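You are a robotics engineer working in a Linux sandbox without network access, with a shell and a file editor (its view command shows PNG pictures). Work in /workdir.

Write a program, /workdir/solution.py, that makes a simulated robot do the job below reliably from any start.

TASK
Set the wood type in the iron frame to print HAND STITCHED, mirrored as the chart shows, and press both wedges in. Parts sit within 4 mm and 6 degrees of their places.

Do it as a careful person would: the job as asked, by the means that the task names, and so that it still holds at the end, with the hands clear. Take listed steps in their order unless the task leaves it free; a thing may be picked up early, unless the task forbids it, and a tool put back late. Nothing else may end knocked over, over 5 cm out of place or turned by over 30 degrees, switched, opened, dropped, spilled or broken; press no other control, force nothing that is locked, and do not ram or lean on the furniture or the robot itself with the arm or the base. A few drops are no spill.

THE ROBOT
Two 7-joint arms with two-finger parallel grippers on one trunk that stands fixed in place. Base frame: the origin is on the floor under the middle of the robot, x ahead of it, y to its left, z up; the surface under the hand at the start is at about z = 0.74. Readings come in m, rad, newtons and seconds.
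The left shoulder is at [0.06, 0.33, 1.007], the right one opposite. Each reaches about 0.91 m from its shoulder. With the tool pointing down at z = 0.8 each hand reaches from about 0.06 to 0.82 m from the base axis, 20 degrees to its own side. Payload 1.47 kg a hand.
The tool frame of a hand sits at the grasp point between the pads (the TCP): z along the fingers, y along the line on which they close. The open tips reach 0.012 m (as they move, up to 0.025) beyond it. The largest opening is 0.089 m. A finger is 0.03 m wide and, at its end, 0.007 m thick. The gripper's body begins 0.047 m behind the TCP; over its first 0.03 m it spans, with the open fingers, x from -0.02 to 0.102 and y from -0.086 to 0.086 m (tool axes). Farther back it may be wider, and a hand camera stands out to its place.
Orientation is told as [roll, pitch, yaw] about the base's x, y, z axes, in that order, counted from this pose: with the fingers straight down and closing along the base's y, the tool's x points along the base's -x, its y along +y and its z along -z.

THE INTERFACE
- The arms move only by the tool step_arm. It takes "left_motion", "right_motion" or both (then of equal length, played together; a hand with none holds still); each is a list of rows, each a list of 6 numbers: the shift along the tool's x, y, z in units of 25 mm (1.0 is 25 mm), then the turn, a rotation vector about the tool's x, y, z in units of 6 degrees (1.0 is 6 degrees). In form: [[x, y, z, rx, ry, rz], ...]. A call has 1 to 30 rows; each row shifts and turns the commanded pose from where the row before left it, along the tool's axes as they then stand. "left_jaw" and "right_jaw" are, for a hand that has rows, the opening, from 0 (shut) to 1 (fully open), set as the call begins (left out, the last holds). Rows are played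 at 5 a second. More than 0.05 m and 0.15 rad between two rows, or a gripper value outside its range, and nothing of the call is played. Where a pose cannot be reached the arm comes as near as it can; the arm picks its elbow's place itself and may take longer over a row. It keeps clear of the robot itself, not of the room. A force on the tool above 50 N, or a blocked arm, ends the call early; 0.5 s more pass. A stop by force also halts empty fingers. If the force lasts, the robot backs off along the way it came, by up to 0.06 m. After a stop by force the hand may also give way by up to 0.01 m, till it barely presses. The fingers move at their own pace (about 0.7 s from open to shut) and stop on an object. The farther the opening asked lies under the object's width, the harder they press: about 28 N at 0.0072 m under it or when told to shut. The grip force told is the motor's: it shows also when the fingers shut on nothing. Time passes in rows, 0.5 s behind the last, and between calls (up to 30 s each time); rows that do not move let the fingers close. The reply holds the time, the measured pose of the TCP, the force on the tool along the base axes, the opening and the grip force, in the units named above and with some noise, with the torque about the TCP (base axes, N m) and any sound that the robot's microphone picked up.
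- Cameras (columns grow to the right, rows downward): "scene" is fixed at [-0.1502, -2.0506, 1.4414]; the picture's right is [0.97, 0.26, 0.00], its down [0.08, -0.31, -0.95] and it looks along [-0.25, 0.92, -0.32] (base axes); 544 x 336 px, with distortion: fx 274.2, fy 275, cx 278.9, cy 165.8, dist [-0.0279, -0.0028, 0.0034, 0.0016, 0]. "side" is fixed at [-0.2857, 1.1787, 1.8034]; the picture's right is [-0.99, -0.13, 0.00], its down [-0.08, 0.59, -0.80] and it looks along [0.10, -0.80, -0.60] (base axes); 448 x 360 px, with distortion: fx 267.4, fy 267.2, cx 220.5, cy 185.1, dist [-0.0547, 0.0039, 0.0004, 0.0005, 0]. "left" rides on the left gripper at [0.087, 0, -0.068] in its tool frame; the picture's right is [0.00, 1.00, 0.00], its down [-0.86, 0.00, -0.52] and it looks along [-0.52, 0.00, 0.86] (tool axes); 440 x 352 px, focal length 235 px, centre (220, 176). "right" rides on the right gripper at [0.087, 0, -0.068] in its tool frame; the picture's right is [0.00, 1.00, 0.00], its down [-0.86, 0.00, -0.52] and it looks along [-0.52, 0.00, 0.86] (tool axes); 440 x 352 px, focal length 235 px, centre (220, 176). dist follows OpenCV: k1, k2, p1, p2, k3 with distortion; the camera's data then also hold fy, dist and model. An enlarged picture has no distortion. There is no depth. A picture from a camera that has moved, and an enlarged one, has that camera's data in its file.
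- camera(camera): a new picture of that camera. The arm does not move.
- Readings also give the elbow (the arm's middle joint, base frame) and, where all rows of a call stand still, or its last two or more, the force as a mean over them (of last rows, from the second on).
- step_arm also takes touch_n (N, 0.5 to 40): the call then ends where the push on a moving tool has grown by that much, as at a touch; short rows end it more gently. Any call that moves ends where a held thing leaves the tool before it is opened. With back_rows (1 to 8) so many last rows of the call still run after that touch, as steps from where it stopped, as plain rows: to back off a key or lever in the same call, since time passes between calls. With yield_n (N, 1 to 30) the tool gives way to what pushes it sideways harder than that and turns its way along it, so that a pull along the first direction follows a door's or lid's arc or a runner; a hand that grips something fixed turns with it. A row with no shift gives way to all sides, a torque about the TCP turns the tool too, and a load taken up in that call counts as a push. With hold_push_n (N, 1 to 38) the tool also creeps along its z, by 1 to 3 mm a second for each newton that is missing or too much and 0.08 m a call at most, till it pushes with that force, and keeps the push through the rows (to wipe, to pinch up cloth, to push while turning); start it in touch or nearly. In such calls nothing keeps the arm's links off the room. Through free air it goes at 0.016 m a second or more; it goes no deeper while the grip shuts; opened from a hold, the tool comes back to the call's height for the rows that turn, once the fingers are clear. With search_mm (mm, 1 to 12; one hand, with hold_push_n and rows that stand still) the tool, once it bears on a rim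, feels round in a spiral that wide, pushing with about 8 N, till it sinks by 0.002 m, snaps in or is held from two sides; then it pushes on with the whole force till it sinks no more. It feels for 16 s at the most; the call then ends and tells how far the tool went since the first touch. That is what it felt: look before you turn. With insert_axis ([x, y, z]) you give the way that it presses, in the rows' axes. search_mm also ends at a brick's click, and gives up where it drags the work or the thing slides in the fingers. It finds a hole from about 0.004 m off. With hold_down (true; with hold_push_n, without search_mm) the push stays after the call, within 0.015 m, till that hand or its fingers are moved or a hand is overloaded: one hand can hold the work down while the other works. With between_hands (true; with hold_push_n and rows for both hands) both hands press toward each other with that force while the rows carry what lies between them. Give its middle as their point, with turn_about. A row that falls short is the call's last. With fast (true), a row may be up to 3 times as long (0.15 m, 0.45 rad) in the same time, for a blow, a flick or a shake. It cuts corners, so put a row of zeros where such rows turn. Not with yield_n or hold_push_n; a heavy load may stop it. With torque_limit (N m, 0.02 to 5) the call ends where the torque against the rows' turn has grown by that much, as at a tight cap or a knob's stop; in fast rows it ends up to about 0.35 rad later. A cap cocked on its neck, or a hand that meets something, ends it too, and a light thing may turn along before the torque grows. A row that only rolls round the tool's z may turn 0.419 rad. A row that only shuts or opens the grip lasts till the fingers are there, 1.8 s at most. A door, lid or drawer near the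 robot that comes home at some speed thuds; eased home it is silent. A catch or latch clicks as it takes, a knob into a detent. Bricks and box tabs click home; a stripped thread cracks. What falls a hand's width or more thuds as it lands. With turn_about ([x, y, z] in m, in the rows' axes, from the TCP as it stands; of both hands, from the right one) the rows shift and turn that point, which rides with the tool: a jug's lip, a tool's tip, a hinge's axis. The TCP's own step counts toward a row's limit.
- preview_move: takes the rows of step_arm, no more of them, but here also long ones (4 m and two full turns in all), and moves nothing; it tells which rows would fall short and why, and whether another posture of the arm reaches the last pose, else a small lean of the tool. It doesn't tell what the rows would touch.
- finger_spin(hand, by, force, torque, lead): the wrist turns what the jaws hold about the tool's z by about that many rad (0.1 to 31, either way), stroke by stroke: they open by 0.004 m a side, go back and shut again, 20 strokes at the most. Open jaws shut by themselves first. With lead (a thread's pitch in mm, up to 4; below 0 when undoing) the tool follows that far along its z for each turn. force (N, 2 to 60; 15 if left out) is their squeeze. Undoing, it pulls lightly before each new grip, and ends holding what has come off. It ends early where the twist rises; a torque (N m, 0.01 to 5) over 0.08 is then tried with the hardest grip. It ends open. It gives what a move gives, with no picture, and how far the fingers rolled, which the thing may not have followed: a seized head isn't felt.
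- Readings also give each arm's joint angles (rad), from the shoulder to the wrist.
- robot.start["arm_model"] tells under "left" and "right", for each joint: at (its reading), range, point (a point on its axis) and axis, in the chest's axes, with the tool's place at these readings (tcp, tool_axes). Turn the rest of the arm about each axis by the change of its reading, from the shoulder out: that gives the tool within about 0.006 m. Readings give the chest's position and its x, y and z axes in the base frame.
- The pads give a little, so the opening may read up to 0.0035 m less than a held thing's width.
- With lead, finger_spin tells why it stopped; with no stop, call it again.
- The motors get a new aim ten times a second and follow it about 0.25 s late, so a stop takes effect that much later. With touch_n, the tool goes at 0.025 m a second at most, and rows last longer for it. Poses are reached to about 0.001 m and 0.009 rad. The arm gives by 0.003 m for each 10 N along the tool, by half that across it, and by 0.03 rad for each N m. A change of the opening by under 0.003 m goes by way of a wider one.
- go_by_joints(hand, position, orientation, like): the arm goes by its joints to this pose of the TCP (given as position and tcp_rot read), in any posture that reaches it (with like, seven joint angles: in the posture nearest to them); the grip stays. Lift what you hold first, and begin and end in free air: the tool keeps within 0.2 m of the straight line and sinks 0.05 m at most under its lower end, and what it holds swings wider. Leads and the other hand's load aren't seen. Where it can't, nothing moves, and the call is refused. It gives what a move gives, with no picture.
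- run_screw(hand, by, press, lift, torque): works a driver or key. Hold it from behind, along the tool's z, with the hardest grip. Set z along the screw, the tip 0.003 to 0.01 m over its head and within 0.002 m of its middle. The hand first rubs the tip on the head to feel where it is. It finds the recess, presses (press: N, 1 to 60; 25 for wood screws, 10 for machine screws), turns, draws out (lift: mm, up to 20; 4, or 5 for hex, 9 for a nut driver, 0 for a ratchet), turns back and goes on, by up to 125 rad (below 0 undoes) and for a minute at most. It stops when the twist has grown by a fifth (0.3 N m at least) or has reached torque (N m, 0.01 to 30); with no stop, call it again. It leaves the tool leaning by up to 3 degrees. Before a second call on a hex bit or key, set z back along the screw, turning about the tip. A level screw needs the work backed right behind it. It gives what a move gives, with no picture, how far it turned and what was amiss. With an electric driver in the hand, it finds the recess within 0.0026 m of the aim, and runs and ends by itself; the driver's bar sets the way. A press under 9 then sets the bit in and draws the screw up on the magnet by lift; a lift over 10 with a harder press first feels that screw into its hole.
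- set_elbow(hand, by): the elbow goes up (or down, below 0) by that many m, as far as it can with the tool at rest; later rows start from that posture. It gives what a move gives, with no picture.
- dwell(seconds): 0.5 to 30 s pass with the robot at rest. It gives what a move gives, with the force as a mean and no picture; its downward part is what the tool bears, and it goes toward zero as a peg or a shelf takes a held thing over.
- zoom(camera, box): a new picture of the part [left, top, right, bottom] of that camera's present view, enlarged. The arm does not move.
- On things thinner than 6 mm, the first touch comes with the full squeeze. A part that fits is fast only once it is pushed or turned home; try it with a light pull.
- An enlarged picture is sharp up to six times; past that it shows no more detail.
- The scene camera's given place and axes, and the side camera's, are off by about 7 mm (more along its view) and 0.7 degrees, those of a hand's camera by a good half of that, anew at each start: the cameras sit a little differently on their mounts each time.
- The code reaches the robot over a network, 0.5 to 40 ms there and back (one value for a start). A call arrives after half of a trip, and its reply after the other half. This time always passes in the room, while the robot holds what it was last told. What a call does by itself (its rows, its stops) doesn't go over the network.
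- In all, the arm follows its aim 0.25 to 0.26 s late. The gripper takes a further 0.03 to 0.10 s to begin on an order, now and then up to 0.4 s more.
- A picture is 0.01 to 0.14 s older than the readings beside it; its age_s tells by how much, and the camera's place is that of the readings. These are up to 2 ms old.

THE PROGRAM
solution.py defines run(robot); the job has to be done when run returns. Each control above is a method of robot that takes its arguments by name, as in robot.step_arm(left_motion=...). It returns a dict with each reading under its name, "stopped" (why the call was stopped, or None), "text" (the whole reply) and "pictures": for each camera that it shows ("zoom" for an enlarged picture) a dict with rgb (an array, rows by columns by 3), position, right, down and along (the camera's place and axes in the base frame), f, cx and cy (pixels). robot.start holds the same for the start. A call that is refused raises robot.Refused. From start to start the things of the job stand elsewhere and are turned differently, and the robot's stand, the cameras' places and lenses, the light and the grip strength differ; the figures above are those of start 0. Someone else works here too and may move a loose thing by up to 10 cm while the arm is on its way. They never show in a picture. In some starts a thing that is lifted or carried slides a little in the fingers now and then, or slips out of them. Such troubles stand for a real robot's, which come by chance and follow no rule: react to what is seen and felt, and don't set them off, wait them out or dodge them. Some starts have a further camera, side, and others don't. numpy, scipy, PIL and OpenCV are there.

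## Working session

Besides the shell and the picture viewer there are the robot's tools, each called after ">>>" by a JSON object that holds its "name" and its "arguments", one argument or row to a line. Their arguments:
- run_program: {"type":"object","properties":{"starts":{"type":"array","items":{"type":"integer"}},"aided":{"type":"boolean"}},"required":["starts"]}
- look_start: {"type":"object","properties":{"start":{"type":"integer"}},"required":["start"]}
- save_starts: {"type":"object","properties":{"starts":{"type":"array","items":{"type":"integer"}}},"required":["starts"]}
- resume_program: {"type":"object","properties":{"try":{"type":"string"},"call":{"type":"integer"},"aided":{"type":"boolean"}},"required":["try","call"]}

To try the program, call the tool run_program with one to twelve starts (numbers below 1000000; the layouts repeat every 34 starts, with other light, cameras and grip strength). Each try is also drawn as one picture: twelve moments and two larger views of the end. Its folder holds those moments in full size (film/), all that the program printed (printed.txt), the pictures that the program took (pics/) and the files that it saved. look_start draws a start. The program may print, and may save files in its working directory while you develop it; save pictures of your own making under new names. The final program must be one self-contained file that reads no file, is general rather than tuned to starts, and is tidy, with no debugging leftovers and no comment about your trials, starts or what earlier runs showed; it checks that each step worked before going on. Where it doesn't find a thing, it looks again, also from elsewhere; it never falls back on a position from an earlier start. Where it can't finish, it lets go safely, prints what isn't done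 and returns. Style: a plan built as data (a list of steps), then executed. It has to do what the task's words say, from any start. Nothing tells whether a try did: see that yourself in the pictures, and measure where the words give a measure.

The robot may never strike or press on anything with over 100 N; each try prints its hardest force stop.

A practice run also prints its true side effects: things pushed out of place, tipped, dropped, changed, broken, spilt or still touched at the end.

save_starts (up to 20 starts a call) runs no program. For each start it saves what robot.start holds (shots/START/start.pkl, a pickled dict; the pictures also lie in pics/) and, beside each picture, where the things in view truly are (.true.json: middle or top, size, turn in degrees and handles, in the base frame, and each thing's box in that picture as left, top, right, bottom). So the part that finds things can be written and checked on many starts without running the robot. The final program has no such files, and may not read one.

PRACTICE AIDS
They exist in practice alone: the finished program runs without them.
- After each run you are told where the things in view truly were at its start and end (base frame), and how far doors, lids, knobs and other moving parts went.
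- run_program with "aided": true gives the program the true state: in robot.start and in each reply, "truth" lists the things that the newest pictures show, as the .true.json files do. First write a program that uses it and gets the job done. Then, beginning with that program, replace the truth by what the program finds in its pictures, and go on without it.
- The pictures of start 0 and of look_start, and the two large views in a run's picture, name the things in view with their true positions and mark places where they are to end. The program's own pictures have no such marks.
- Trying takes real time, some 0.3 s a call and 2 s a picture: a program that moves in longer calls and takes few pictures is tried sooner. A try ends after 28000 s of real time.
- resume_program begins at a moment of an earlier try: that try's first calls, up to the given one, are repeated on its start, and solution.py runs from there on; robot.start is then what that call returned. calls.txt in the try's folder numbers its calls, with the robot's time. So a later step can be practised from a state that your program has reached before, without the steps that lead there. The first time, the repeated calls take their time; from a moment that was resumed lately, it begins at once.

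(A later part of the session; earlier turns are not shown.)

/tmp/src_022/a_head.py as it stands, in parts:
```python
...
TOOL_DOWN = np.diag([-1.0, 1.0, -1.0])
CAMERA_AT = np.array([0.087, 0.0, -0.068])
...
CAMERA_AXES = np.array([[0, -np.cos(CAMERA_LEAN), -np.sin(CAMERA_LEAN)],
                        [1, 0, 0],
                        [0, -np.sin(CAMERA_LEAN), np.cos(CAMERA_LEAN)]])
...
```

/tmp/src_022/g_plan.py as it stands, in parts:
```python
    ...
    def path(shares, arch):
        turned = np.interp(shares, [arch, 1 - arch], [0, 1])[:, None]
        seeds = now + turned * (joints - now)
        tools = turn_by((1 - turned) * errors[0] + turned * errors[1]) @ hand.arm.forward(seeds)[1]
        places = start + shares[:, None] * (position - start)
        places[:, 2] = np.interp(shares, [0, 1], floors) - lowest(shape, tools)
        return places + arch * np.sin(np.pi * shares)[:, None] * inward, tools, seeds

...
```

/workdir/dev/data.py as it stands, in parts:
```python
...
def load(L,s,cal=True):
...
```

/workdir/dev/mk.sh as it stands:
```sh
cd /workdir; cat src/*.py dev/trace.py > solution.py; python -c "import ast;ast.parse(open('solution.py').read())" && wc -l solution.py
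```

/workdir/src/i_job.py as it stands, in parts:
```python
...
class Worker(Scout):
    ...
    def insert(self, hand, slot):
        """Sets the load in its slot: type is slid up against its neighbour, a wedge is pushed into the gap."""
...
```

View /workdir/v/a.png

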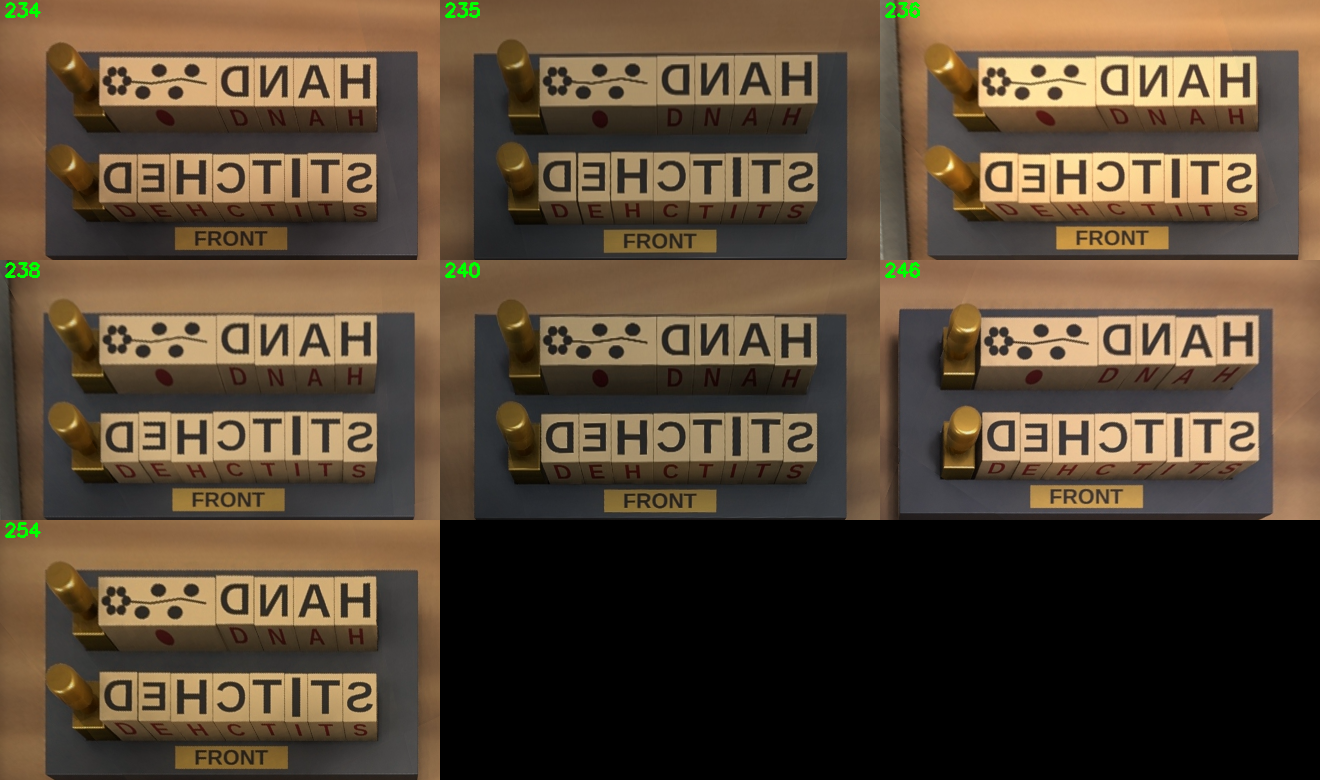

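```bash
cd /workdir; grep -n -E "put_away|transfer|SETBACK|STEP" runs/022_start234/log.txt | cut -c1-175 | sed -n 1,75p
```

```text
1:   0.0 #0  STEP look over the bench
26:  90.3 #251  STEP read the unclear pieces
27:  90.3 #251  STEP clear the frame
28:  90.3 #251  transfer <wedge +z t0 [655.   75.5 774.6] yaw34 cr0.76 ld0> {left c5.6 w16 tiltB0 stage [660. 370. 773.]}
36: 149.6 #270  STEP set H (place 1 from the right in the back row)
39: 149.6 #270  transfer <H +z t0 [745.7 206.9 752.1] yaw37 cr1.06 ld41> {left c4.4 w21 tiltB0 FINAL [681.  66. 758.]} H (place 1 from the right in the back row)
57: 178.4 #291  STEP set A (place 2 from the right in the back row)
59: 178.4 #291  transfer <A +z t0 [691.8 446.1 767.8] yaw-123 cr0.95 ld84> {left c4.6 w24 tiltB0 FINAL [681.  86. 758.]} A (place 2 from the right in the back row)
76: 204.2 #312  STEP set N (place 3 from the right in the back row)
78: 204.2 #312  transfer <N +z t0 [ 686.6 -110.2  768.3] yaw47 cr1.08 ld42> {right c5.6 w20 tiltB0 stage [555.  40. 752.]} N (place 3 from the right in the back row)
87: 236.7 #331  transfer <N +z t0 [554.6  39.8 751.5] yaw-90 cr1.23 ld66> {left c4.6 w24 tiltB0 FINAL [680. 107. 758.]} N (place 3 from the right in the back row)
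104: 267.8 #354  STEP set D (place 4 from the right in the back row)
107: 267.8 #354  transfer <D +z t0 [561.6 404.  768.3] yaw-127 cr0.98 ld40> {left c4.7 w24 tiltB0 FINAL [680. 126. 758.]} D (place 4 from the right in the back row)
124: 296.3 #375  STEP set sprig (place 5 from the right in the back row)
126: 296.3 #375  transfer <sprig +z t0 [594.1 -38.4 768.2] yaw167 cr1.06 ld492> {left c4.0 w24 tiltB0 FINAL [679. 164. 758.]} sprig (place 5 from the right in the back row)
142: 323.2 #395  STEP set S (place 1 from the right in the front row)
144: 323.2 #395  transfer <S +z t0 [580.5 235.5 752.3] yaw63 cr1.06 ld32> {left c4.3 w17 tiltB0 FINAL [633.  62. 758.]} S (place 1 from the right in the front row)
164: 353.7 #418  STEP set T (place 2 from the right in the front row)
167: 353.7 #418  transfer <T +z t0 [ 638.9 -103.8  768.2] yaw170 cr1.10 ld70> {right c5.4 w24 tiltB0 FINAL [633.  79. 758.]} T (place 2 from the right in the front row)
172: 374.8 #431    put_away right
181: 385.4 #442  transfer <T +z t0 [630.9 -94.1 767.5] yaw-90 cr1.23 ld78> {right c5.3 w24 tiltB0 FINAL [632.  79. 758.]} T (place 2 from the right in the front row)
186: 396.2 #452    put_away right
195: 406.9 #463  transfer <T +z t0 [630.2 -94.8 767.5] yaw-90 cr1.19 ld78> {right c5.3 w24 tiltB0 FINAL [634.  79. 758.]} T (place 2 from the right in the front row)
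200: 417.7 #473    put_away right
209: 428.6 #484  transfer <T +z t0 [629.9 -93.1 767.5] yaw-90 cr1.19 ld80> {right c5.3 w24 tiltB0 FINAL [632.  79. 758.]} T (place 2 from the right in the front row)
214: 444.3 #494    put_away right
223: 455.4 #505  transfer <T +z t0 [631.  -95.  767.5] yaw-90 cr1.22 ld80> {right c5.3 w24 tiltB0 FINAL [633.  79. 758.]} T (place 2 from the right in the front row)
228: 466.1 #515    put_away right
237: 477.3 #526  transfer <T +z t0 [630.5 -95.5 767.5] yaw-90 cr1.23 ld81> {right c5.3 w24 tiltB0 FINAL [633.  79. 758.]} T (place 2 from the right in the front row)
242: 493.0 #536    put_away right
251: 503.9 #547  transfer <T +z t0 [630.5 -93.7 767.5] yaw-90 cr1.17 ld79> {right c5.3 w24 tiltB0 FINAL [633.  79. 758.]} T (place 2 from the right in the front row)
273: 534.8 #572  STEP set I (place 3 from the right in the front row)
275: 534.8 #572  transfer <I +z t0 [690.2 247.5 752.2] yaw-177 cr1.03 ld28> {left c5.0 w12 tiltB0 stage [570. 415. 768.]} I (place 3 from the right in the front row)
284: 564.9 #591  transfer <I +z t0 [569.  413.5 767.5] yaw-90 cr1.17 ld41> {left c5.9 w24 tiltB0 FINAL [632.  94. 758.]} I (place 3 from the right in the front row)
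301: 591.2 #612  STEP set T (place 4 from the right in the front row)
303: 591.2 #612  transfer <T +z t0 [ 690.2 -230.5  768.6] yaw73 cr1.06 ld61> {right c8.4 w24 tiltB15 FINAL [632. 108. 758.]} T (place 4 from the right in the front row)
305: 607.9 #622      SETBACK the fingers stopped 0 mm apart, which does not fit T
316: 641.8 #680  transfer <T +z t0 [ 612.6 -171.9  768.1] yaw73 cr1.13 ld66> {right c8.4 w24 tiltB15 FINAL [632. 108. 758.]} T (place 4 from the right in the front row)
332: 674.3 #701  STEP set C (place 5 from the right in the front row)
334: 674.3 #701  transfer <C +z t0 [737.9 545.4 751.4] yaw15 cr0.96 ld35> {left c4.4 w18 tiltB0 stage [645. 445. 768.]} C (place 5 from the right in the front row)
343: 705.6 #720  transfer <C +z t0 [644.2 444.3 767.5] yaw-90 cr1.20 ld58> {left c4.8 w24 tiltB0 FINAL [631. 126. 758.]} C (place 5 from the right in the front row)
359: 731.0 #740  STEP set H (place 6 from the right in the front row)
361: 731.0 #740  transfer <H +z t0 [789.8 131.  752.1] yaw8 cr1.03 ld40> {left c8.9 w24 tiltB15 FINAL [631. 146. 758.]} H (place 6 from the right in the front row)
378: 757.7 #761  STEP set E (place 7 from the right in the front row)
380: 757.7 #761  transfer <E +z t0 [569.7 126.9 752.3] yaw-149 cr1.06 ld33> {left c7.8 w24 tiltB0 FINAL [630. 164. 758.]} E (place 7 from the right in the front row)
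398: 790.9 #785  STEP set D (place 8 from the right in the front row)
400: 790.9 #785  transfer <D +z t0 [507.8 257.8 752.3] yaw-38 cr1.07 ld42> {left c3.7 w19 tiltB0 stage [525. 205. 752.]} D (place 8 from the right in the front row)
409: 812.3 #801  transfer <D +z t0 [525.2 203.5 751.5] yaw-89 cr1.17 ld58> {left c4.5 w24 tiltB0 FINAL [630. 182. 758.]} D (place 8 from the right in the front row)
428: 839.3 #824  STEP set wedge (place 6 from the right in the back row)
431: 839.3 #824  transfer <wedge +z t0 [659.3 369.3 773. ] yaw-88 cr0.84 ld0> {left c5.7 w24 tiltB0 FINAL [677. 203. 765.]} wedge (place 6 from the right in the back row)
447: 866.5 #844  STEP set wedge (place 9 from the right in the front row)
449: 866.5 #844  transfer <wedge +z t0 [510.6  -8.8 757.7] yaw21 cr0.74 ld0> {left c8.2 w15 tiltB0 FINAL [629. 202. 765.]} wedge (place 9 from the right in the front row)
465: 891.1 #864  STEP press wedge (place 6 from the right in the back row)
470: 899.2 #868  STEP press wedge (place 9 from the right in the front row)
475: 907.4 #872  STEP check the forme
495: 930.5 #919  STEP take the hands clear
```

```bash
cd /workdir; sed -n 253,300p runs/022_start235/log.txt | cut -c1-185; grep -E "^33[5-9]|^4(7[7-9]|8[0-9])" runs/022_start235/track.txt | cut -c1-200
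```

```text
 502.3 #524    picked True opening 24.2 F [ 0.2 -0.4  1.1]
 509.9 #528    held None 
 509.9 #528    frame [-0.29 -0.42  0.08] share 1.00
 509.9 #528    insert left C (place 5 from the right in the front row)
 509.9 #528      enter left C (place 5 from the right in the front row) 0.0035
 512.4 #529          move 3 {'touch_n': 6} [  0.4 -22.4  28.3] F [ 0.4 -0.2  0.1] 
 514.0 #530          move 5 {'touch_n': 5} [  2.5 -24.8  14.3] F [-0.5  0.4 -0.9] 
 514.0 #532        held None 
 514.0 #532        frame [-0.26 -0.17  0.  ] share 1.00
 515.3 #533          move 2 {'touch_n': 5} [  3.  -23.8  14.4] F [ 0.2 -0.1  0.1] 
 516.9 #534          move 9 {'touch_n': 7} [  2.5 -23.1  12.2] F [0.1 0.2 0.1] stopped in row 6 (left hand): the force on the tool changed by as much as w
 517.8 #535          move 2 {'touch_n': 5} [  1.5 -24.9  14. ] F [-0.2 -0.1 -0.4] 
 517.8 #537        held None 
 517.8 #537        frame [0.07 0.21 0.07] share 1.00
 519.2 #538          move 2 {'touch_n': 5} [  1.6 -23.8  13.8] F [ 0.3 -0.2 -1.5] 
 521.0 #539          move 9 {'touch_n': 7} [  3.1 -23.5  12.1] F [-0.2  1.2  0.1] stopped in row 7 (left hand): the force on the tool changed by as much as w
 526.2 #540          move 2 {'hold_push_n': 5, 'search_mm': 2.5} [  2.3 -26.9   1.9] F [-0.5  0.1  0.7] stopped in row 2 (left hand): it sank and bears again, or is held from two 
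 526.2 #542        frame [-0.36 -0.05 -0.21] share 0.88
 527.8 #543        move 5 {'touch_n': 6} [  4.8 -26.3   1.9] F [-1.4  2.2  1.9] 
 527.8 #543      release left <C +z t0 [565.1  -2.1 758.5] yaw-92 cr1.11 ld49>
 530.8 #547        frame [0.57 0.11 0.11] share 0.99
 530.8 #547        confirm True <C +z t0 [565.4  -1.8 758.5] yaw-92 cr1.00 ld50> moved [ 2.5 -0.6  0. ] 0.4 deg local [  4.8 -23.8   1.5] 
 530.8 #547  STEP set H (place 6 from the right in the front row)
 530.8 #547  plan <H +z t0 [477.9 453.  752.2] yaw67 cr0.99 ld40> m1.2 {left c4.7 w24 tiltB0 FINAL [566.  17. 758.]} cpu 0.4
 530.8 #547  transfer <H +z t0 [477.9 453.  752.2] yaw67 cr0.99 ld40> {left c4.7 w24 tiltB0 FINAL [566.  17. 758.]} H (place 6 from the right in the front row)
 539.5 #553      confirm True <H +z t0 [477.6 452.8 752.2] yaw68 cr1.23 ld24> moved [-0.2 -0.1 -0. ] 0.5 deg local  
 545.2 #556    picked True opening 24.1 F [ 0.4 -0.2  0.2]
 552.3 #560    held sh [-0.5 -2.4 -0.9] turn -12 cr 0.83 
 552.3 #560    frame [ 0.   -0.11  0.11] share 1.00
 552.3 #560    put_away left
 552.3 #562      held sh [ 0.1 -2.2 -0.3] turn 0 cr 0.89 
 554.9 #565      held sh [ 0.6 -1.9  3.8] turn 9 cr 1.13 
 554.9 #565      lower left {left c4.2 w24 tiltB11 stage [465. -65. 752.]}
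 560.1 #567          move 8 {'touch_n': 3.5} [  70.9 -120.6   -5.2] F [-0.2  0.9  0.4] stopped in row 8 (left hand): the force on the tool changed by as much as w
 560.1 #567        release left <H +z t0 [465.  -65.  751.5] yaw-90 cr0.89 ld999>
 563.1 #571          confirm True <H +z t0 [468.2 -64.2 751.5] yaw-90 cr1.22 ld24> moved [ 2.1  0.1 -0. ] 0.3 deg local  
 563.1 #571  plan <H +z t0 [468.2 -64.2 751.5] yaw-90 cr1.22 ld24> m1.2 {left c4.5 w24 tiltB0 FINAL [566.  17. 758.]} cpu 0.5
 563.1 #571  transfer <H +z t0 [468.2 -64.2 751.5] yaw-90 cr1.22 ld24> {left c4.5 w24 tiltB0 FINAL [566.  17. 758.]} H (place 6 from the right in the front row)
 564.7 #574      confirm True <H +z t0 [468.3 -64.3 751.5] yaw-90 cr1.23 ld24> moved [ 0.1 -0.1 -0. ] 0.0 deg local  
 570.2 #577    picked True opening 23.9 F [-0.6 -0.6  0.4]
 574.1 #581    held sh [-0.  -0.4  0.1] turn 0 cr 0.91 
 574.1 #581    frame [ 0.24 -0.11 -0.1 ] share 0.99
 574.1 #581    insert left H (place 6 from the right in the front row)
 574.1 #581      enter left H (place 6 from the right in the front row) 0.0044
 576.6 #582          move 3 {'touch_n': 6} [-18.3 -25.5  28.9] F [1.  0.8 1.1] 
 578.1 #583          move 5 {'touch_n': 5} [-21.1 -21.6  14. ] F [-0.3  0.2  0. ] 
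 578.1 #585        held sh [-0.5  0.1 -0.4] turn -0 cr 0.96 
 578.1 #585        frame [-0.46 -0.18  0.02] share 0.99
335.8 play right 6 free ok [0.9 0.5 1.5] [-1.3 -0.3  4.2] [] [ 0.21  0.88  0.6   1.22 -0.48  1.19 -0.71]
335.8 view right [0. 0. 0.] 0.0
338.7 play right 9 free ok [-3.5 -3.  -5.4] [-0.5 -4.7  2.6] [] [-0.11  0.87  0.41  1.2  -0.34  1.13 -0.33]
477.7 play right 6 free ok [-1.1  0.6 -2. ] [-1.8  4.6  6.2] [] [ 0.47  0.56  0.11  1.62 -0.07  0.97 -0.92]
477.7 view right [0. 0. 0.] 0.0
480.3 play right 6 free ok [-1.2  1.7 -4.5] [-1.8  4.6  4.2] [] [ 0.43 -0.04  0.14  2.14  0.01  1.05 -0.96]
483.2 play right 1 free ok [-0.2 -0.4  0.6] [ 2.  -3.  -2.6] [] [-0.47 -0.49  0.    2.35  0.    1.28 -0.46]
486.5 play left 13 free ok [ 0.8  2.6 -5.8] [0.2 0.9 1.3] [] [ 0.08  0.7   0.37  1.47 -0.28  1.03  2.04]
488.9 play left 7 free ok [ 0.5  0.7 -0.9] [-1.9 -1.   0.3] [] [-0.08 -0.05  0.43  2.13  0.02  1.06  1.87]
```

```bash
cd /workdir; grep -h mounts runs/022_*/log.txt | cut -c1-190; grep -n -E "held|transfer" runs/022_start235/log.txt | sed -E 's/\(place.*//' | cut -c1-150 | tail -42; sed -n 167,184p runs/022_start234/log.txt | cut -c1-170; grep -E "^(37[0-9]|39[0-6])\." runs/022_start234/track.txt | cut -c1-170
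```

```text
  90.3 #251    mounts [-1.45  1.19 -0.97  1.71 -1.97  4.85  0.76  0.46  0.9 ] [-2.65  1.39  3.55  3.04 -0.37 -1.29 -0.63 -0.44  0.08] frame [655.37 132.54 271.61] chart True 2
  95.2 #251    mounts [  2.11   0.06  -4.71  -2.99 -10.09   0.64  -0.75   0.42   0.27] [ 2.68  2.86  5.3   4.86  2.96 -1.23  0.79 -0.41 -0.61] frame [589.5    1.85 267.74] chart True 2
 100.7 #251    mounts [ 0.41  0.05  8.21 -3.73  1.18 -5.43  0.23  0.49  0.51] [ 0.04  0.52 -6.04 -0.67  0.88 -8.93 -0.12 -0.48  0.67] frame [674.87  56.92 267.06] chart True 2
  87.7 #251    mounts [-5.86 -3.71  3.35 -2.76 -1.3   4.83 -0.57 -0.22  0.42] [ 1.96 -1.07  4.21 -1.15  4.32  6.31  0.52  0.22  0.38] frame [498.86   8.29 266.8 ] chart True 2
 100.7 #251    mounts [ 4.13 -0.93  0.79  1.66 -4.18 -5.24  0.69 -0.15  0.33] [-2.45  2.22 -1.03  3.2   1.34  4.28 -0.63  0.2   0.16] frame [542.1  145.66 256.34] chart True 2
  90.2 #251    mounts [ 0.42 -2.14 -4.59  3.45 -4.81 -2.05  0.25  0.5   0.37] [ 3.06 -1.04  0.4  -1.64  4.83 -2.91 -0.25 -0.49  0.47] frame [555.78 -65.88 270.56] chart True 2
  92.9 #251    mounts [-1.63  0.26 -2.17 -1.63  2.07  1.91  0.4  -0.51  0.6 ] [-1.21  0.53  3.12  3.33  1.29 -0.09 -0.39  0.52  0.37] frame [504.36  80.38 270.05] chart True 2
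146: 325.2 #399        held sh [-0.3 -0.2 -0. ] turn 0 cr 1.15 
158: 335.8 #408  transfer <S +z t0 [ 728.8 -232.7  752.9] yaw-53 cr0.90 ld33> {right c4.0 w17 tiltB0 FINAL [563. -67. 758.]} S 
162: 338.7 #409  transfer <S +z t0 [ 728.8 -232.7  752.9] yaw-53 cr0.90 ld33> {right c4.0 w17 tiltB0 FINAL [563. -67. 758.]} S 
165: 357.9 #422    held sh [-0.2  0.1  0.6] turn -0 cr 1.19 
171: 362.1 #426        held sh [-0.3 -0.   0.3] turn 0 cr 1.16 
182: 370.5 #433  transfer <T +z t0 [585.1 263.7 767.5] yaw-90 cr1.19 ld86> {left c4.7 w24 tiltB0 FINAL [564. -50. 758.]} T 
185: 389.8 #446    held sh [ 0.1  0.8 -0.1] turn 0 cr 0.54 
191: 393.9 #450        held None 
197: 399.0 #456        held sh [-0.5 -1.8 -3.5] turn -10 cr 0.70 
202: 408.9 #460          move 2 {'hold_push_n': 5, 'search_mm': 2.5} [ 49.4 -27.2   6. ] F [0.3 1.1 1.3] stopped in row 2 (left hand): it sank and bea
210: 413.2 #467  transfer <I +z t0 [476.7 -40.  752. ] yaw-3 cr0.97 ld43> {right c5.9 w24 tiltB0 FINAL [564. -35. 758.]} I 
213: 436.3 #480    held sh [-0.5 -0.1  0.3] turn 0 cr 1.02 
219: 440.4 #484        held sh [-0.1  0.1  0.2] turn 0 cr 1.02 
229: 449.1 #491  transfer <T +z t0 [ 471.  -230.7  768.3] yaw128 cr0.94 ld70> {right c5.1 w24 tiltB0 FINAL [565. -21. 758.]} T 
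232: 466.2 #501    held sh [ 0.3 -0.2  0. ] turn 1 cr 0.99 
238: 470.4 #505        held sh [-0.5 -0.1 -0.1] turn -1 cr 0.92 
247: 477.7 #511  transfer <C +z t0 [646.7 117.4 752. ] yaw87 cr1.06 ld43> {left c7.1 w24 tiltB0 FINAL [565.  -3. 758.]} C 
251: 486.5 #515  transfer <C +z t0 [646.7 117.4 752. ] yaw87 cr1.06 ld43> {left c7.1 w24 tiltB0 FINAL [565.  -3. 758.]} C 
254: 509.9 #528    held None 
260: 514.0 #532        held None 
265: 517.8 #537        held None 
269: 526.2 #540          move 2 {'hold_push_n': 5, 'search_mm': 2.5} [  2.3 -26.9   1.9] F [-0.5  0.1  0.7] stopped in row 2 (left hand): it sank and 
277: 530.8 #547  transfer <H +z t0 [477.9 453.  752.2] yaw67 cr0.99 ld40> {left c4.7 w24 tiltB0 FINAL [566.  17. 758.]} H 
280: 552.3 #560    held sh [-0.5 -2.4 -0.9] turn -12 cr 0.83 
283: 552.3 #562      held sh [ 0.1 -2.2 -0.3] turn 0 cr 0.89 
284: 554.9 #565      held sh [ 0.6 -1.9  3.8] turn 9 cr 1.13 
290: 563.1 #571  transfer <H +z t0 [468.2 -64.2 751.5] yaw-90 cr1.22 ld24> {left c4.5 w24 tiltB0 FINAL [566.  17. 758.]} H 
293: 574.1 #581    held sh [-0.  -0.4  0.1] turn 0 cr 0.91 
299: 578.1 #585        held sh [-0.5  0.1 -0.4] turn -0 cr 0.96 
304: 582.0 #590        held sh [ 0.1 -0.5  0.2] turn 0 cr 0.72 
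313: 589.6 #596  transfer <E +z t0 [435.8  15.  751.8] yaw38 cr0.95 ld42> {right c5.2 w24 tiltB0 FINAL [566.  35. 758.]} E 
316: 611.8 #609    held sh [-0.3  0.1  0.3] turn -0 cr 1.20 
322: 616.0 #613        held sh [-0.7  0.1 -0.2] turn -1 cr 1.21 
334: 626.1 #622  transfer <D +z t0 [449.9 114.9 751.9] yaw-124 cr1.06 ld34> {left c4.7 w24 tiltB0 FINAL [567.  53. 758.]} D 
337: 645.7 #635    held sh [-0.8  1.3 -0.1] turn -0 cr 1.10 
344: 649.7 #639        held sh [-0.1  0.8 -0.5] turn 0 cr 1.17 
356: 659.4 #647  transfer <wedge +z t0 [675.8 -73.3 757.6] yaw93 cr0.75 ld0> {right c5.7 w24 tiltB0 FINAL [616.  70. 765.]} wedge 
359: 680.1 #660    held sh [0.1 0.2 0.3] turn -0 cr 0.94 
365: 684.0 #664        held sh [-0.1  0.1 -0. ] turn 0 cr 0.76 
374: 691.4 #670  transfer <wedge +z t0 [ 612.1 -233.3  773.8] yaw48 cr0.74 ld0> {right c6.4 w24 tiltB0 FINAL [568.  73. 765.]} wedge 
377: 708.0 #680    held sh [-0.4 -0.1 -0.2] turn -0 cr 0.95 
383: 712.0 #684        held sh [-0.1 -0.   0.2] turn 0 cr 0.70 
 353.7 #418  transfer <T +z t0 [ 638.9 -103.8  768.2] yaw170 cr1.10 ld70> {right c5.4 w24 tiltB0 FINAL [633.  79. 758.]} T (place 2 from the right in the front row)
 364.1 #424      confirm True <T +z t0 [ 638.3 -103.1  768.2] yaw171 cr1.17 ld79> moved [-0.6  0.6 -0. ] 0.4 deg local  
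 369.5 #427    picked True opening 23.9 F [0.4 0.4 0.6]
 374.8 #431    held sh [-0.3  0.1  0.2] turn 1 cr 1.00 
 374.8 #431    frame [ 0.18 -0.29  0.14] share 1.00
 374.8 #431    put_away right
 374.8 #433      held sh [-0.3 -0.3  0.2] turn -0 cr 0.99 
 377.4 #436      held sh [-0.2  0.3  0.4] turn -0 cr 1.07 
 377.4 #436      lower right {right c4.1 w24 tiltB0 stage [630. -95. 768.]}
 382.4 #438          move 9 {'touch_n': 3.5} [226.3 -30.9  10.3] F [-0.1  0.3  0.8] stopped in row 9 (right hand): the force on the tool changed by as much as 
 382.4 #438        release right <T +z t0 [630.  -95.  767.5] yaw-90 cr0.99 ld1039>
 385.4 #442          confirm True <T +z t0 [630.9 -94.1 767.5] yaw-90 cr1.23 ld78> moved [ 0.   0.5 -0. ] 0.2 deg local  
 385.4 #442  plan <T +z t0 [ 690.2 -230.5  768.6] yaw73 cr1.06 ld61> m1.2 {right c5.5 w24 tiltB0 FINAL [632.  79. 758.]} cpu 0.3
 385.4 #442  plan <T +z t0 [630.9 -94.1 767.5] yaw-90 cr1.23 ld78> m1.2 {right c5.3 w24 tiltB0 FINAL [632.  79. 758.]} cpu 0.4
 385.4 #442  transfer <T +z t0 [630.9 -94.1 767.5] yaw-90 cr1.23 ld78> {right c5.3 w24 tiltB0 FINAL [632.  79. 758.]} T (place 2 from the right in the front row)
 387.2 #445      confirm True <T +z t0 [630.7 -93.9 767.5] yaw-90 cr1.19 ld78> moved [-0.2  0.3  0. ] 0.1 deg local  
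 392.5 #448    picked True opening 23.9 F [0.9 0.1 0.5]
 396.2 #452    held sh [-0.5  0.5 -0.1] turn -0 cr 0.99 
371.2 play right 6 load ok [-0.6 -0.6  0.2] [2.  2.  1.9] [] [ 0.08  0.7   0.39  1.46 -0.29  1.04  0.69]
374.8 play right 15 load ok [ 0.3 -0.4  0. ] [ 0.   1.9 -1.3] [] [ 0.43  1.16  0.59  0.68 -0.55  1.41 -0.8 ]
374.8 view right [0. 0. 0.] 0.0
374.8 view right [0. 0. 0.] 0.0
377.4 play right 7 load ok [-0.5 -1.1  0.2] [-1.7 -0.1  2.5] [] [-0.1   0.74  0.7   1.48 -0.52  1.11 -0.87]
377.4 view right [0. 0. 0.] 0.0
391.2 play right 7 free ok [ 0.2 -0.1 -0.2] [ 1.  5. -1.] ['touch_n'] [-0.07  0.83  0.64  1.51 -0.54  1.   -0.85]
392.5 play right 3 free ok [ 0.2 -0.1 -0.2] [ 1.  3. -1.] [] [-0.07  0.83  0.64  1.51 -0.54  1.   -0.85]
394.2 play right 6 load ok [ 0.3 -0.2  0.9] [ 3.  3. -0.] [] [-0.09  0.75  0.67  1.48 -0.49  1.09 -0.88]
396.2 play right 7 load ok [ 0.6  1.  -0.2] [ 2.2 -2.   1.3] [] [ 0.42  1.13  0.58  0.73 -0.53  1.37 -0.8 ]
396.2 view right [0. 0. 0.] 0.0
396.2 view right [0. 0. 0.] 0.0
```

```bash
cd /workdir; grep -n -E "held|transfer|picked" runs/022_start235/log.txt | sed -E 's/\(place.*//' | cut -c1-150 | head -42; sed -n 182,209p runs/022_start235/log.txt | cut -c1-160; sed -n 334,355p runs/022_start235/log.txt | cut -c1-160
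```

```text
28:  95.2 #251  transfer <T +z t0 [587.3 -52.1 769.4] yaw-71 cr1.07 ld69> {left c5.1 w18 tiltB0 stage [585. 265. 768.]}
30: 139.8 #260    picked True opening 17.6 F [-0.5 -0.4  0.2]
31: 144.4 #264    held sh [-0.   0.4  0.7] turn -0 cr 1.11 
36: 152.3 #270  transfer <H +z t0 [614.5  27.  769.2] yaw-29 cr1.10 ld41> {left c5.7 w21 tiltB0 stage [615. 340. 768.]}
38: 161.0 #276    picked True opening 21.1 F [ 0.8 -0.9  0.3]
39: 165.7 #280    held sh [0.7 0.4 0.8] turn 2 cr 1.17 
47: 173.7 #286  transfer <H +z t0 [614.3 340.3 767.5] yaw-90 cr1.23 ld60> {left c4.0 w21 tiltB0 FINAL [611. -67. 758.]} H 
49: 180.4 #292    picked True opening 20.9 F [-0.9  0.   0.6]
50: 185.9 #296    held sh [-0.8  0.3  0.1] turn 1 cr 1.18 
56: 189.8 #300        held sh [0.7 0.7 0.1] turn 0 cr 1.17 
65: 197.2 #306  transfer <A +z t0 [491.6 318.8 768.6] yaw-55 cr0.95 ld106> {left c4.6 w24 tiltB0 FINAL [612. -46. 758.]} A 
67: 207.5 #312    picked True opening 24.1 F [ 0.3 -0.2  0. ]
68: 212.6 #316    held sh [0.3 1.  0.7] turn 0 cr 1.07 
75: 216.4 #320        held sh [0.2 1.1 0.1] turn -0 cr 1.11 
80: 220.7 #325        held sh [ 0.2  1.2 -0.1] turn 0 cr 1.07 
86: 231.9 #330          move 2 {'hold_push_n': 5, 'search_mm': 2.5} [39.4 22.7  2.1] F [ 0.4 -0.4  1. ] stopped in row 2 (left hand): it sank and bear
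94: 237.4 #337  transfer <N +z t0 [439.8 -41.1 752.2] yaw92 cr0.90 ld51> {left c4.9 w24 tiltB0 FINAL [612. -26. 758.]} N 
96: 249.1 #343    picked True opening 24.1 F [ 0.6 -0.3  2.9]
97: 256.5 #347    held sh [-1.2  0.8 -0.5] turn -1 cr 1.10 
104: 260.5 #351        held sh [0.3 0.3 0.3] turn 1 cr 1.15 
117: 270.8 #360  transfer <D +z t0 [407.9 138.6 752.1] yaw-106 cr0.99 ld34> {right c4.5 w24 tiltB0 FINAL [613.  -7. 758.]} D 
119: 288.0 #369    picked True opening 24.0 F [-0.3  0.7  0.1]
120: 292.5 #373    held sh [-0.3  0.4  0.1] turn 0 cr 1.11 
126: 296.5 #377        held sh [ 0.  -0.1  0.2] turn -0 cr 1.11 
137: 305.8 #385  transfer <sprig +z t0 [ 513.1 -357.7  767.8] yaw166 cr0.98 ld505> {right c4.0 w24 tiltB0 FINAL [615.  32. 758.]} sprig 
139: 315.9 #391    picked True opening 24.2 F [-0.8  0.   0.4]
140: 321.2 #395    held sh [ 0.1  0.6 -0.3] turn -0 cr 1.18 
146: 325.2 #399        held sh [-0.3 -0.2 -0. ] turn 0 cr 1.15 
158: 335.8 #408  transfer <S +z t0 [ 728.8 -232.7  752.9] yaw-53 cr0.90 ld33> {right c4.0 w17 tiltB0 FINAL [563. -67. 758.]} S 
162: 338.7 #409  transfer <S +z t0 [ 728.8 -232.7  752.9] yaw-53 cr0.90 ld33> {right c4.0 w17 tiltB0 FINAL [563. -67. 758.]} S 
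164: 353.6 #418    picked True opening 16.8 F [-1.2 -0.7  0.6]
165: 357.9 #422    held sh [-0.2  0.1  0.6] turn -0 cr 1.19 
171: 362.1 #426        held sh [-0.3 -0.   0.3] turn 0 cr 1.16 
182: 370.5 #433  transfer <T +z t0 [585.1 263.7 767.5] yaw-90 cr1.19 ld86> {left c4.7 w24 tiltB0 FINAL [564. -50. 758.]} T 
184: 384.9 #442    picked True opening 23.8 F [-0.2  0.3  0.3]
185: 389.8 #446    held sh [ 0.1  0.8 -0.1] turn 0 cr 0.54 
191: 393.9 #450        held None 
197: 399.0 #456        held sh [-0.5 -1.8 -3.5] turn -10 cr 0.70 
202: 408.9 #460          move 2 {'hold_push_n': 5, 'search_mm': 2.5} [ 49.4 -27.2   6. ] F [0.3 1.1 1.3] stopped in row 2 (left hand): it sank and bea
210: 413.2 #467  transfer <I +z t0 [476.7 -40.  752. ] yaw-3 cr0.97 ld43> {right c5.9 w24 tiltB0 FINAL [564. -35. 758.]} I 
212: 431.2 #476    picked True opening 23.8 F [0.  0.5 1.1]
213: 436.3 #480    held sh [-0.5 -0.1  0.3] turn 0 cr 1.02 
 370.5 #433  transfer <T +z t0 [585.1 263.7 767.5] yaw-90 cr1.19 ld86> {left c4.7 w24 tiltB0 FINAL [564. -50. 758.]} T (place 2 from the right in the front row)
 379.7 #439      confirm True <T +z t0 [585.4 264.  767.5] yaw-90 cr1.24 ld80> moved [ 0.3  0.3 -0. ] 0.5 deg local  
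 384.9 #442    picked True opening 23.8 F [-0.2  0.3  0.3]
 389.8 #446    held sh [ 0.1  0.8 -0.1] turn 0 cr 0.54 
 389.8 #446    frame [ 0.02 -0.69  0.19] share 1.00
 389.8 #446    insert left T (place 2 from the right in the front row)
 389.8 #446      enter left T (place 2 from the right in the front row) 0.0037
 392.1 #447          move 3 {'touch_n': 6} [ 46.8 -24.7  30. ] F [0.1 0.  0.1] 
 393.9 #448          move 6 {'touch_n': 5} [ 49.7 -23.4  15.9] F [1.2 0.3 0.4] 
 393.9 #450        held None 
 393.9 #450        frame [-0.02 -0.24  0.07] share 1.00
 395.2 #451          move 2 {'touch_n': 5} [ 49.  -23.   13.5] F [ 1.  -0.4 -0.8] 
 396.1 #452          move 2 {'touch_n': 5} [ 49.  -24.2  14.7] F [-0.6 -0.5  0.3] 
 398.1 #453          move 10 {'touch_n': 7} [ 50.4 -23.1  11.4] F [ 0.   0.5 -0.3] stopped in row 7 (left hand): the force on the tool changed by as much as w
 399.0 #454          move 2 {'touch_n': 5} [ 47.8 -24.8  13.1] F [-0.8  0.1  0.3] 
 399.0 #456        held sh [-0.5 -1.8 -3.5] turn -10 cr 0.70 
 399.0 #456        frame [-0.07  0.12 -0.05] share 1.00
 400.6 #457          move 3 {'touch_n': 5} [ 48.9 -25.1  15.8] F [ 0.1 -0.1 -0.5] stopped in row 3 (left hand): the force on the tool changed by as much as w
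 401.6 #458          move 2 {'touch_n': 5} [ 49.2 -24.1  15.8] F [ 1.3 -0.2  0. ] stopped in row 2 (left hand): the force on the tool changed by as much as w
 403.0 #459          move 11 {'touch_n': 7} [ 49.2 -24.   15.8] F [0.3 0.3 0.4] stopped in row 5 (left hand): the force on the tool changed by as much as w
 408.9 #460          move 2 {'hold_push_n': 5, 'search_mm': 2.5} [ 49.4 -27.2   6. ] F [0.3 1.1 1.3] stopped in row 2 (left hand): it sank and bears again, or i
 408.9 #462        frame [0.06 0.07 0.03] share 0.89
 410.2 #463        move 7 {'touch_n': 6} [ 49.4 -26.5   5.9] F [-0.2  0.6 -0.1] stopped in row 4 (left hand): the force on the tool changed by as much as w
 410.2 #463      release left <T +z t0 [563.2 -49.7 758.5] yaw-92 cr0.70 ld1039>
 413.2 #467        frame [ 0.    0.32 -0.04] share 0.97
 413.2 #467        confirm True <T +z t0 [563.6 -49.  758.5] yaw-92 cr0.99 ld79> moved [ 2.8 -2.5  0. ] 0.1 deg local [ 51.9 -23.9   1.5] 
 413.2 #467  STEP set I (place 3 from the right in the front row)
 413.2 #467  plan <I +z t0 [476.7 -40.  752. ] yaw-3 cr0.97 ld43> m1.2 {right c5.9 w24 tiltB0 FINAL [564. -35. 758.]} cpu 0.8
 626.1 #622  transfer <D +z t0 [449.9 114.9 751.9] yaw-124 cr1.06 ld34> {left c4.7 w24 tiltB0 FINAL [567.  53. 758.]} D (place 8 from the right in the front row
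 636.4 #628      confirm True <D +z t0 [449.8 114.7 751.9] yaw-124 cr1.16 ld45> moved [-0.1 -0.3 -0. ] 0.1 deg local  
 642.0 #631    picked True opening 24.1 F [-0.1 -1.  -0.5]
 645.7 #635    held sh [-0.8  1.3 -0.1] turn -0 cr 1.10 
 645.7 #635    frame [-0.62  0.75  0.13] share 0.83
 645.7 #635    frame [-0.62  0.75  0.13] share 0.83
 645.7 #635    insert left D (place 8 from the right in the front row)
 645.7 #635      enter left D (place 8 from the right in the front row) 0.0044
 648.2 #636          move 3 {'touch_n': 6} [-55.  -23.8  29. ] F [-0.6  0.1 -0.6] 
 649.7 #637          move 5 {'touch_n': 5} [-54.9 -23.3  15.9] F [ 0.2  0.2 -0.3] 
 649.7 #639        held sh [-0.1  0.8 -0.5] turn 0 cr 1.17 
 649.7 #639        frame [ 0.37 -0.2  -0.13] share 0.91
 651.0 #640          move 2 {'touch_n': 5} [-54.9 -24.8  15. ] F [-0.3 -0.4  0.4] 
 651.9 #641          move 2 {'touch_n': 5} [-53.9 -23.7  13.9] F [-0.9  0.   0.1] 
 654.2 #642          move 9 {'touch_n': 7} [-53.  -24.5   3.2] F [-2.6 -0.8  1.2] 
 655.8 #643        move 5 {'touch_n': 6} [-52.7 -24.6   2.3] F [-3.8  2.4  3.3] 
 655.8 #643      release left <D +z t0 [567.6  52.9 758.5] yaw-92 cr1.17 ld1022>
 659.4 #647        frame [0.19 0.07 0.11] share 0.91
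 659.4 #647        confirm True <D +z t0 [568.1  55.  758.5] yaw-92 cr1.07 ld45> moved [ 1.  -0.5  0. ] 0.3 deg local [-52.5 -23.6   1.5] 
 659.4 #647  STEP set wedge (place 6 from the right in the back row)
 659.4 #647  plan <wedge +z t0 [675.8 -73.3 757.6] yaw93 cr0.75 ld0> m1.2 {right c5.7 w24 tiltB0 FINAL [616.  70. 765.]} cpu 1.0
 659.4 #647  plan <wedge +z t0 [ 612.1 -233.3  773.8] yaw48 cr0.74 ld0> m1.2 {right c6.1 w24 tiltB0 FINAL [616.  70. 765.]} cpu 0.4
```

```bash
cd /workdir; sed -n '440,452p' runs/022_start235/calls.txt | cut -c1-150; cat > solution.py <<'E'
import pickle, numpy as np
def run(robot):
    out=[]
    r=robot.camera(camera='left'); out.append({k:v for k,v in r.items()})
    z=robot.zoom(camera='left',box=[110,120,330,296]); out.append(dict(z))
    pickle.dump(out,open('probe.pkl','wb'))
    print(r['left_position'],r['left_tcp_rot'],r['left_grip_width'],r['left_joint angles'])
    for t in r.get('truth',[]):
        if 'letter t' in t['name'] or 'frame' in t['name']: print({k:t[k] for k in t if k!='box'})
E
```

```text
440 381.7 s step_arm
441 383.6 s step_arm
442 384.9 s step_arm
443 386.7 s step_arm
444 389.8 s step_arm
445 389.8 s camera
446 389.8 s zoom
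447 392.1 s step_arm
448 393.9 s step_arm
449 393.9 s camera
450 393.9 s zoom
451 395.2 s step_arm
452 396.1 s step_arm
```

>>> {"name": "resume_program", "arguments": {
  "try": "022_start235",
  "call": 448,
  "aided": true
}}

```text
start 235: the program crashed; ended at 394 s after 2 calls; force stops 0; side effects: ty t1 is still touched; picture: runs/023_start235/film.png
truly, at the start (base frame, m): iron type frame middle [0.589, 0.002, 0.748], turned -92.0 degrees; letter h block middle [0.477, 0.453, 0.752], turned 67.0 degrees; letter a block middle [0.491, 0.319, 0.768], turned -56.0 degrees; letter n block middle [0.439, -0.041, 0.752], turned 91.0 degrees; letter d block middle [0.449, 0.115, 0.752], turned -124.0 degrees; sprig block middle [0.512, -0.357, 0.768], turned 166.0 degrees; letter s block middle [0.728, -0.232, 0.752], turned -53.0 degrees; letter t block middle [0.587, -0.052, 0.769], turned -71.0 degrees; letter i block middle [0.476, -0.04, 0.752], turned -4.0 degrees; letter t block middle [0.47, -0.23, 0.768], turned 128.0 degrees; letter c block middle [0.646, 0.118, 0.752], turned 88.0 degrees; letter h block middle [0.614, 0.027, 0.769], turned -29.0 degrees; letter e block middle [0.435, 0.015, 0.752], turned 38.0 degrees; letter d block middle [0.407, 0.139, 0.752], turned -106.0 degrees; brass wedge middle [0.611, -0.233, 0.773], turned -131.0 degrees; brass wedge middle [0.675, -0.073, 0.757], turned 93.0 degrees
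truly, at the end (base frame, m): iron type frame middle [0.589, 0.002, 0.748], turned -92.0 degrees; letter h block middle [0.477, 0.453, 0.752], turned 67.0 degrees; letter a block middle [0.611, -0.045, 0.759], turned -92.0 degrees; letter n block middle [0.612, -0.026, 0.759], turned -92.0 degrees; letter d block middle [0.449, 0.115, 0.752], turned -124.0 degrees; sprig block middle [0.613, 0.032, 0.759], turned -92.0 degrees; letter s block middle [0.562, -0.066, 0.759], turned -93.0 degrees; letter t block middle [0.566, -0.048, 0.773], turned -91.0 degrees; letter i block middle [0.476, -0.04, 0.752], turned -3.0 degrees; letter t block middle [0.47, -0.23, 0.768], turned 128.0 degrees; letter c block middle [0.646, 0.118, 0.752], turned 88.0 degrees; letter h block middle [0.61, -0.066, 0.759], turned -92.0 degrees; letter e block middle [0.435, 0.015, 0.752], turned 38.0 degrees; letter d block middle [0.612, -0.006, 0.759], turned -92.0 degrees; brass wedge middle [0.675, -0.073, 0.757], turned 93.0 degrees; letter l block middle [0.611, -0.194, 0.768], turned -89.0 degrees
Traceback (most recent call last):
  File "solution.py", line 7, in run
    print(r['left_position'],r['left_tcp_rot'],r['left_grip_width'],r['left_joint angles'])
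          ~^^^^^^^^^^^^^^^^^
KeyError: 'left_position'
```

```bash
cd /workdir; cat > solution.py <<'E'
import pickle, numpy as np
def run(robot):
    out=[dict(robot.start)]
    out.append(dict(robot.camera(camera='left')))
    out.append(dict(robot.zoom(camera='left',box=[110,120,330,296])))
    out.append(dict(robot.dwell(seconds=1.0)))
    out.append(dict(robot.camera(camera='left')))
    pickle.dump(out,open('probe.pkl','wb'))
E
```

```text
(no output)
```

>>> {"name": "resume_program", "arguments": {
  "try": "022_start235",
  "call": 448,
  "aided": true
}}

```text
start 235: the program ran to its end; ended at 395 s after 4 calls; force stops 0; side effects: ty t1 is still touched; picture: runs/024_start235/film.png
truly, at the start (base frame, m): iron type frame middle [0.589, 0.002, 0.748], turned -92.0 degrees; letter h block middle [0.477, 0.453, 0.752], turned 67.0 degrees; letter a block middle [0.491, 0.319, 0.768], turned -56.0 degrees; letter n block middle [0.439, -0.041, 0.752], turned 91.0 degrees; letter d block middle [0.449, 0.115, 0.752], turned -124.0 degrees; sprig block middle [0.512, -0.357, 0.768], turned 166.0 degrees; letter s block middle [0.728, -0.232, 0.752], turned -53.0 degrees; letter t block middle [0.587, -0.052, 0.769], turned -71.0 degrees; letter i block middle [0.476, -0.04, 0.752], turned -4.0 degrees; letter t block middle [0.47, -0.23, 0.768], turned 128.0 degrees; letter c block middle [0.646, 0.118, 0.752], turned 88.0 degrees; letter h block middle [0.614, 0.027, 0.769], turned -29.0 degrees; letter e block middle [0.435, 0.015, 0.752], turned 38.0 degrees; letter d block middle [0.407, 0.139, 0.752], turned -106.0 degrees; brass wedge middle [0.611, -0.233, 0.773], turned -131.0 degrees; brass wedge middle [0.675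, -0.073, 0.757], turned 93.0 degrees
truly, at the end (base frame, m): iron type frame middle [0.589, 0.002, 0.748], turned -92.0 degrees; letter h block middle [0.477, 0.453, 0.752], turned 67.0 degrees; letter a block middle [0.611, -0.045, 0.759], turned -92.0 degrees; letter n block middle [0.612, -0.026, 0.759], turned -92.0 degrees; letter d block middle [0.449, 0.115, 0.752], turned -124.0 degrees; sprig block middle [0.613, 0.032, 0.759], turned -92.0 degrees; letter s block middle [0.562, -0.066, 0.759], turned -93.0 degrees; letter t block middle [0.566, -0.048, 0.773], turned -91.0 degrees; letter i block middle [0.476, -0.04, 0.752], turned -3.0 degrees; letter t block middle [0.47, -0.23, 0.768], turned 128.0 degrees; letter c block middle [0.646, 0.118, 0.752], turned 88.0 degrees; letter h block middle [0.61, -0.066, 0.759], turned -92.0 degrees; letter e block middle [0.435, 0.015, 0.752], turned 38.0 degrees; letter d block middle [0.612, -0.006, 0.759], turned -92.0 degrees; brass wedge middle [0.675, -0.073, 0.757], turned 93.0 degrees; letter l block middle [0.611, -0.194, 0.768], turned -89.0 degrees
```

```bash
cd /workdir; sh dev/mk.sh; cat > /tmp/t2.py <<'E'
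import sys; sys.path.insert(0,'/workdir/dev')
from dump import *
o=pickle.load(open(sorted(glob.glob('runs/02[34]_start235/probe.pkl'))[-1],'rb'))
for r in o:
    print([k for k in r if not k.startswith('right')][:14])
    if 'left_position' in r: print('  read',np.array(r['left_position'])*1e3,np.array(r['left_tcp_rot'])*57.3,r['left_grip_width'])
    for n,p in r.get('pictures',{}).items():
        if n in('left','zoom'):
            ax=np.array([p['right'],p['down'],p['along']]).T; tool=ax@CAMERA_AXES.T
            print('  pic',n,(np.array(p['position'])-tool@CAMERA_AT)*1e3,Rotation.from_matrix(tool@TOOL_DOWN).as_euler('xyz',degrees=True),p.get('age_s'))
    for t in r.get('truth',[]):
        if t['name']=='letter t block' and abs(t['centre'][1]+.05)<.02 or 'frame' in t['name']: print('  ',{k:t[k] for k in t if k!='box'})
cv2.imwrite('v/a.png',cv2.resize(np.hstack([o[1]['pictures']['left']['rgb'],o[2]['pictures']['zoom']['rgb']])[:,:,::-1],None,fx=1.5,fy=1.5,interpolation=cv2.INTER_CUBIC))
E
python /tmp/t2.py
```

```text
2420 solution.py
['stopped', 'text', 'time', 'left_position', 'left_tcp_rot', 'left_wrist_force', 'left_ft_torque', 'left_grip_width', 'left_gripper_force', 'left_joint angles', 'left_elbow', "left joints allow a turn about the tool's z of", 'chest position', 'chest axes']
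  read [566.5 -37.9 802.5] [ 0.11 -0.63 87.9 ] 0.0242
   {'name': 'iron type frame', 'centre': [0.589, 0.002, 0.748], 'size': [0.2, 0.11, 0.017], 'yaw': -92.0, 'tilt': 0, 'foot_top_z': [0.74, 0.757]}
   {'name': 'letter t block', 'centre': [0.566, -0.048, 0.773], 'size': [0.018, 0.024, 0.023], 'yaw': -91.0, 'tilt': 0, 'foot_top_z': [0.761, 0.785]}
['stopped', 'text', 'taken', 'truth', 'pictures']
  pic left [567.89 -38.02 802.2 ] [ 0.03 -0.46 87.95] 0.043
   {'name': 'iron type frame', 'centre': [0.589, 0.002, 0.748], 'size': [0.2, 0.11, 0.017], 'yaw': -92.0, 'tilt': 0, 'foot_top_z': [0.74, 0.757]}
   {'name': 'letter t block', 'centre': [0.566, -0.048, 0.773], 'size': [0.018, 0.024, 0.023], 'yaw': -91.0, 'tilt': 0, 'foot_top_z': [0.761, 0.785]}
['stopped', 'text', '2.00 times; it has an f, cx and cy of its own', 'truth', 'pictures']
  pic zoom [567.88 -38.02 802.2 ] [ 0.03 -0.46 87.95] 0.05
   {'name': 'iron type frame', 'centre': [0.589, 0.002, 0.748], 'size': [0.2, 0.11, 0.017], 'yaw': -92.0, 'tilt': 0, 'foot_top_z': [0.74, 0.757]}
   {'name': 'letter t block', 'centre': [0.566, -0.048, 0.773], 'size': [0.018, 0.024, 0.023], 'yaw': -91.0, 'tilt': 0, 'foot_top_z': [0.761, 0.785]}
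['stopped', 'text', 'time', 'left_position', 'left_tcp_rot', 'left_wrist_force', 'left_mean force', 'left_ft_torque', 'left_grip_width', 'left_gripper_force', 'left_joint angles', 'left_elbow', 'chest position', 'chest axes']
  read [566.5 -37.9 802.5] [ 0.11 -0.63 87.9 ] 0.0242
   {'name': 'iron type frame', 'centre': [0.589, 0.002, 0.748], 'size': [0.2, 0.11, 0.017], 'yaw': -92.0, 'tilt': 0, 'foot_top_z': [0.74, 0.757]}
   {'name': 'letter t block', 'centre': [0.566, -0.048, 0.773], 'size': [0.018, 0.024, 0.023], 'yaw': -91.0, 'tilt': 0, 'foot_top_z': [0.761, 0.785]}
['stopped', 'text', 'taken', 'truth', 'pictures']
  pic left [567.87 -38.02 802.2 ] [ 0.04 -0.46 87.96] 0.02
   {'name': 'iron type frame', 'centre': [0.589, 0.002, 0.748], 'size': [0.2, 0.11, 0.017], 'yaw': -92.0, 'tilt': 0, 'foot_top_z': [0.74, 0.757]}
   {'name': 'letter t block', 'centre': [0.566, -0.048, 0.773], 'size': [0.018, 0.024, 0.023], 'yaw': -91.0, 'tilt': 0, 'foot_top_z': [0.761, 0.785]}
```

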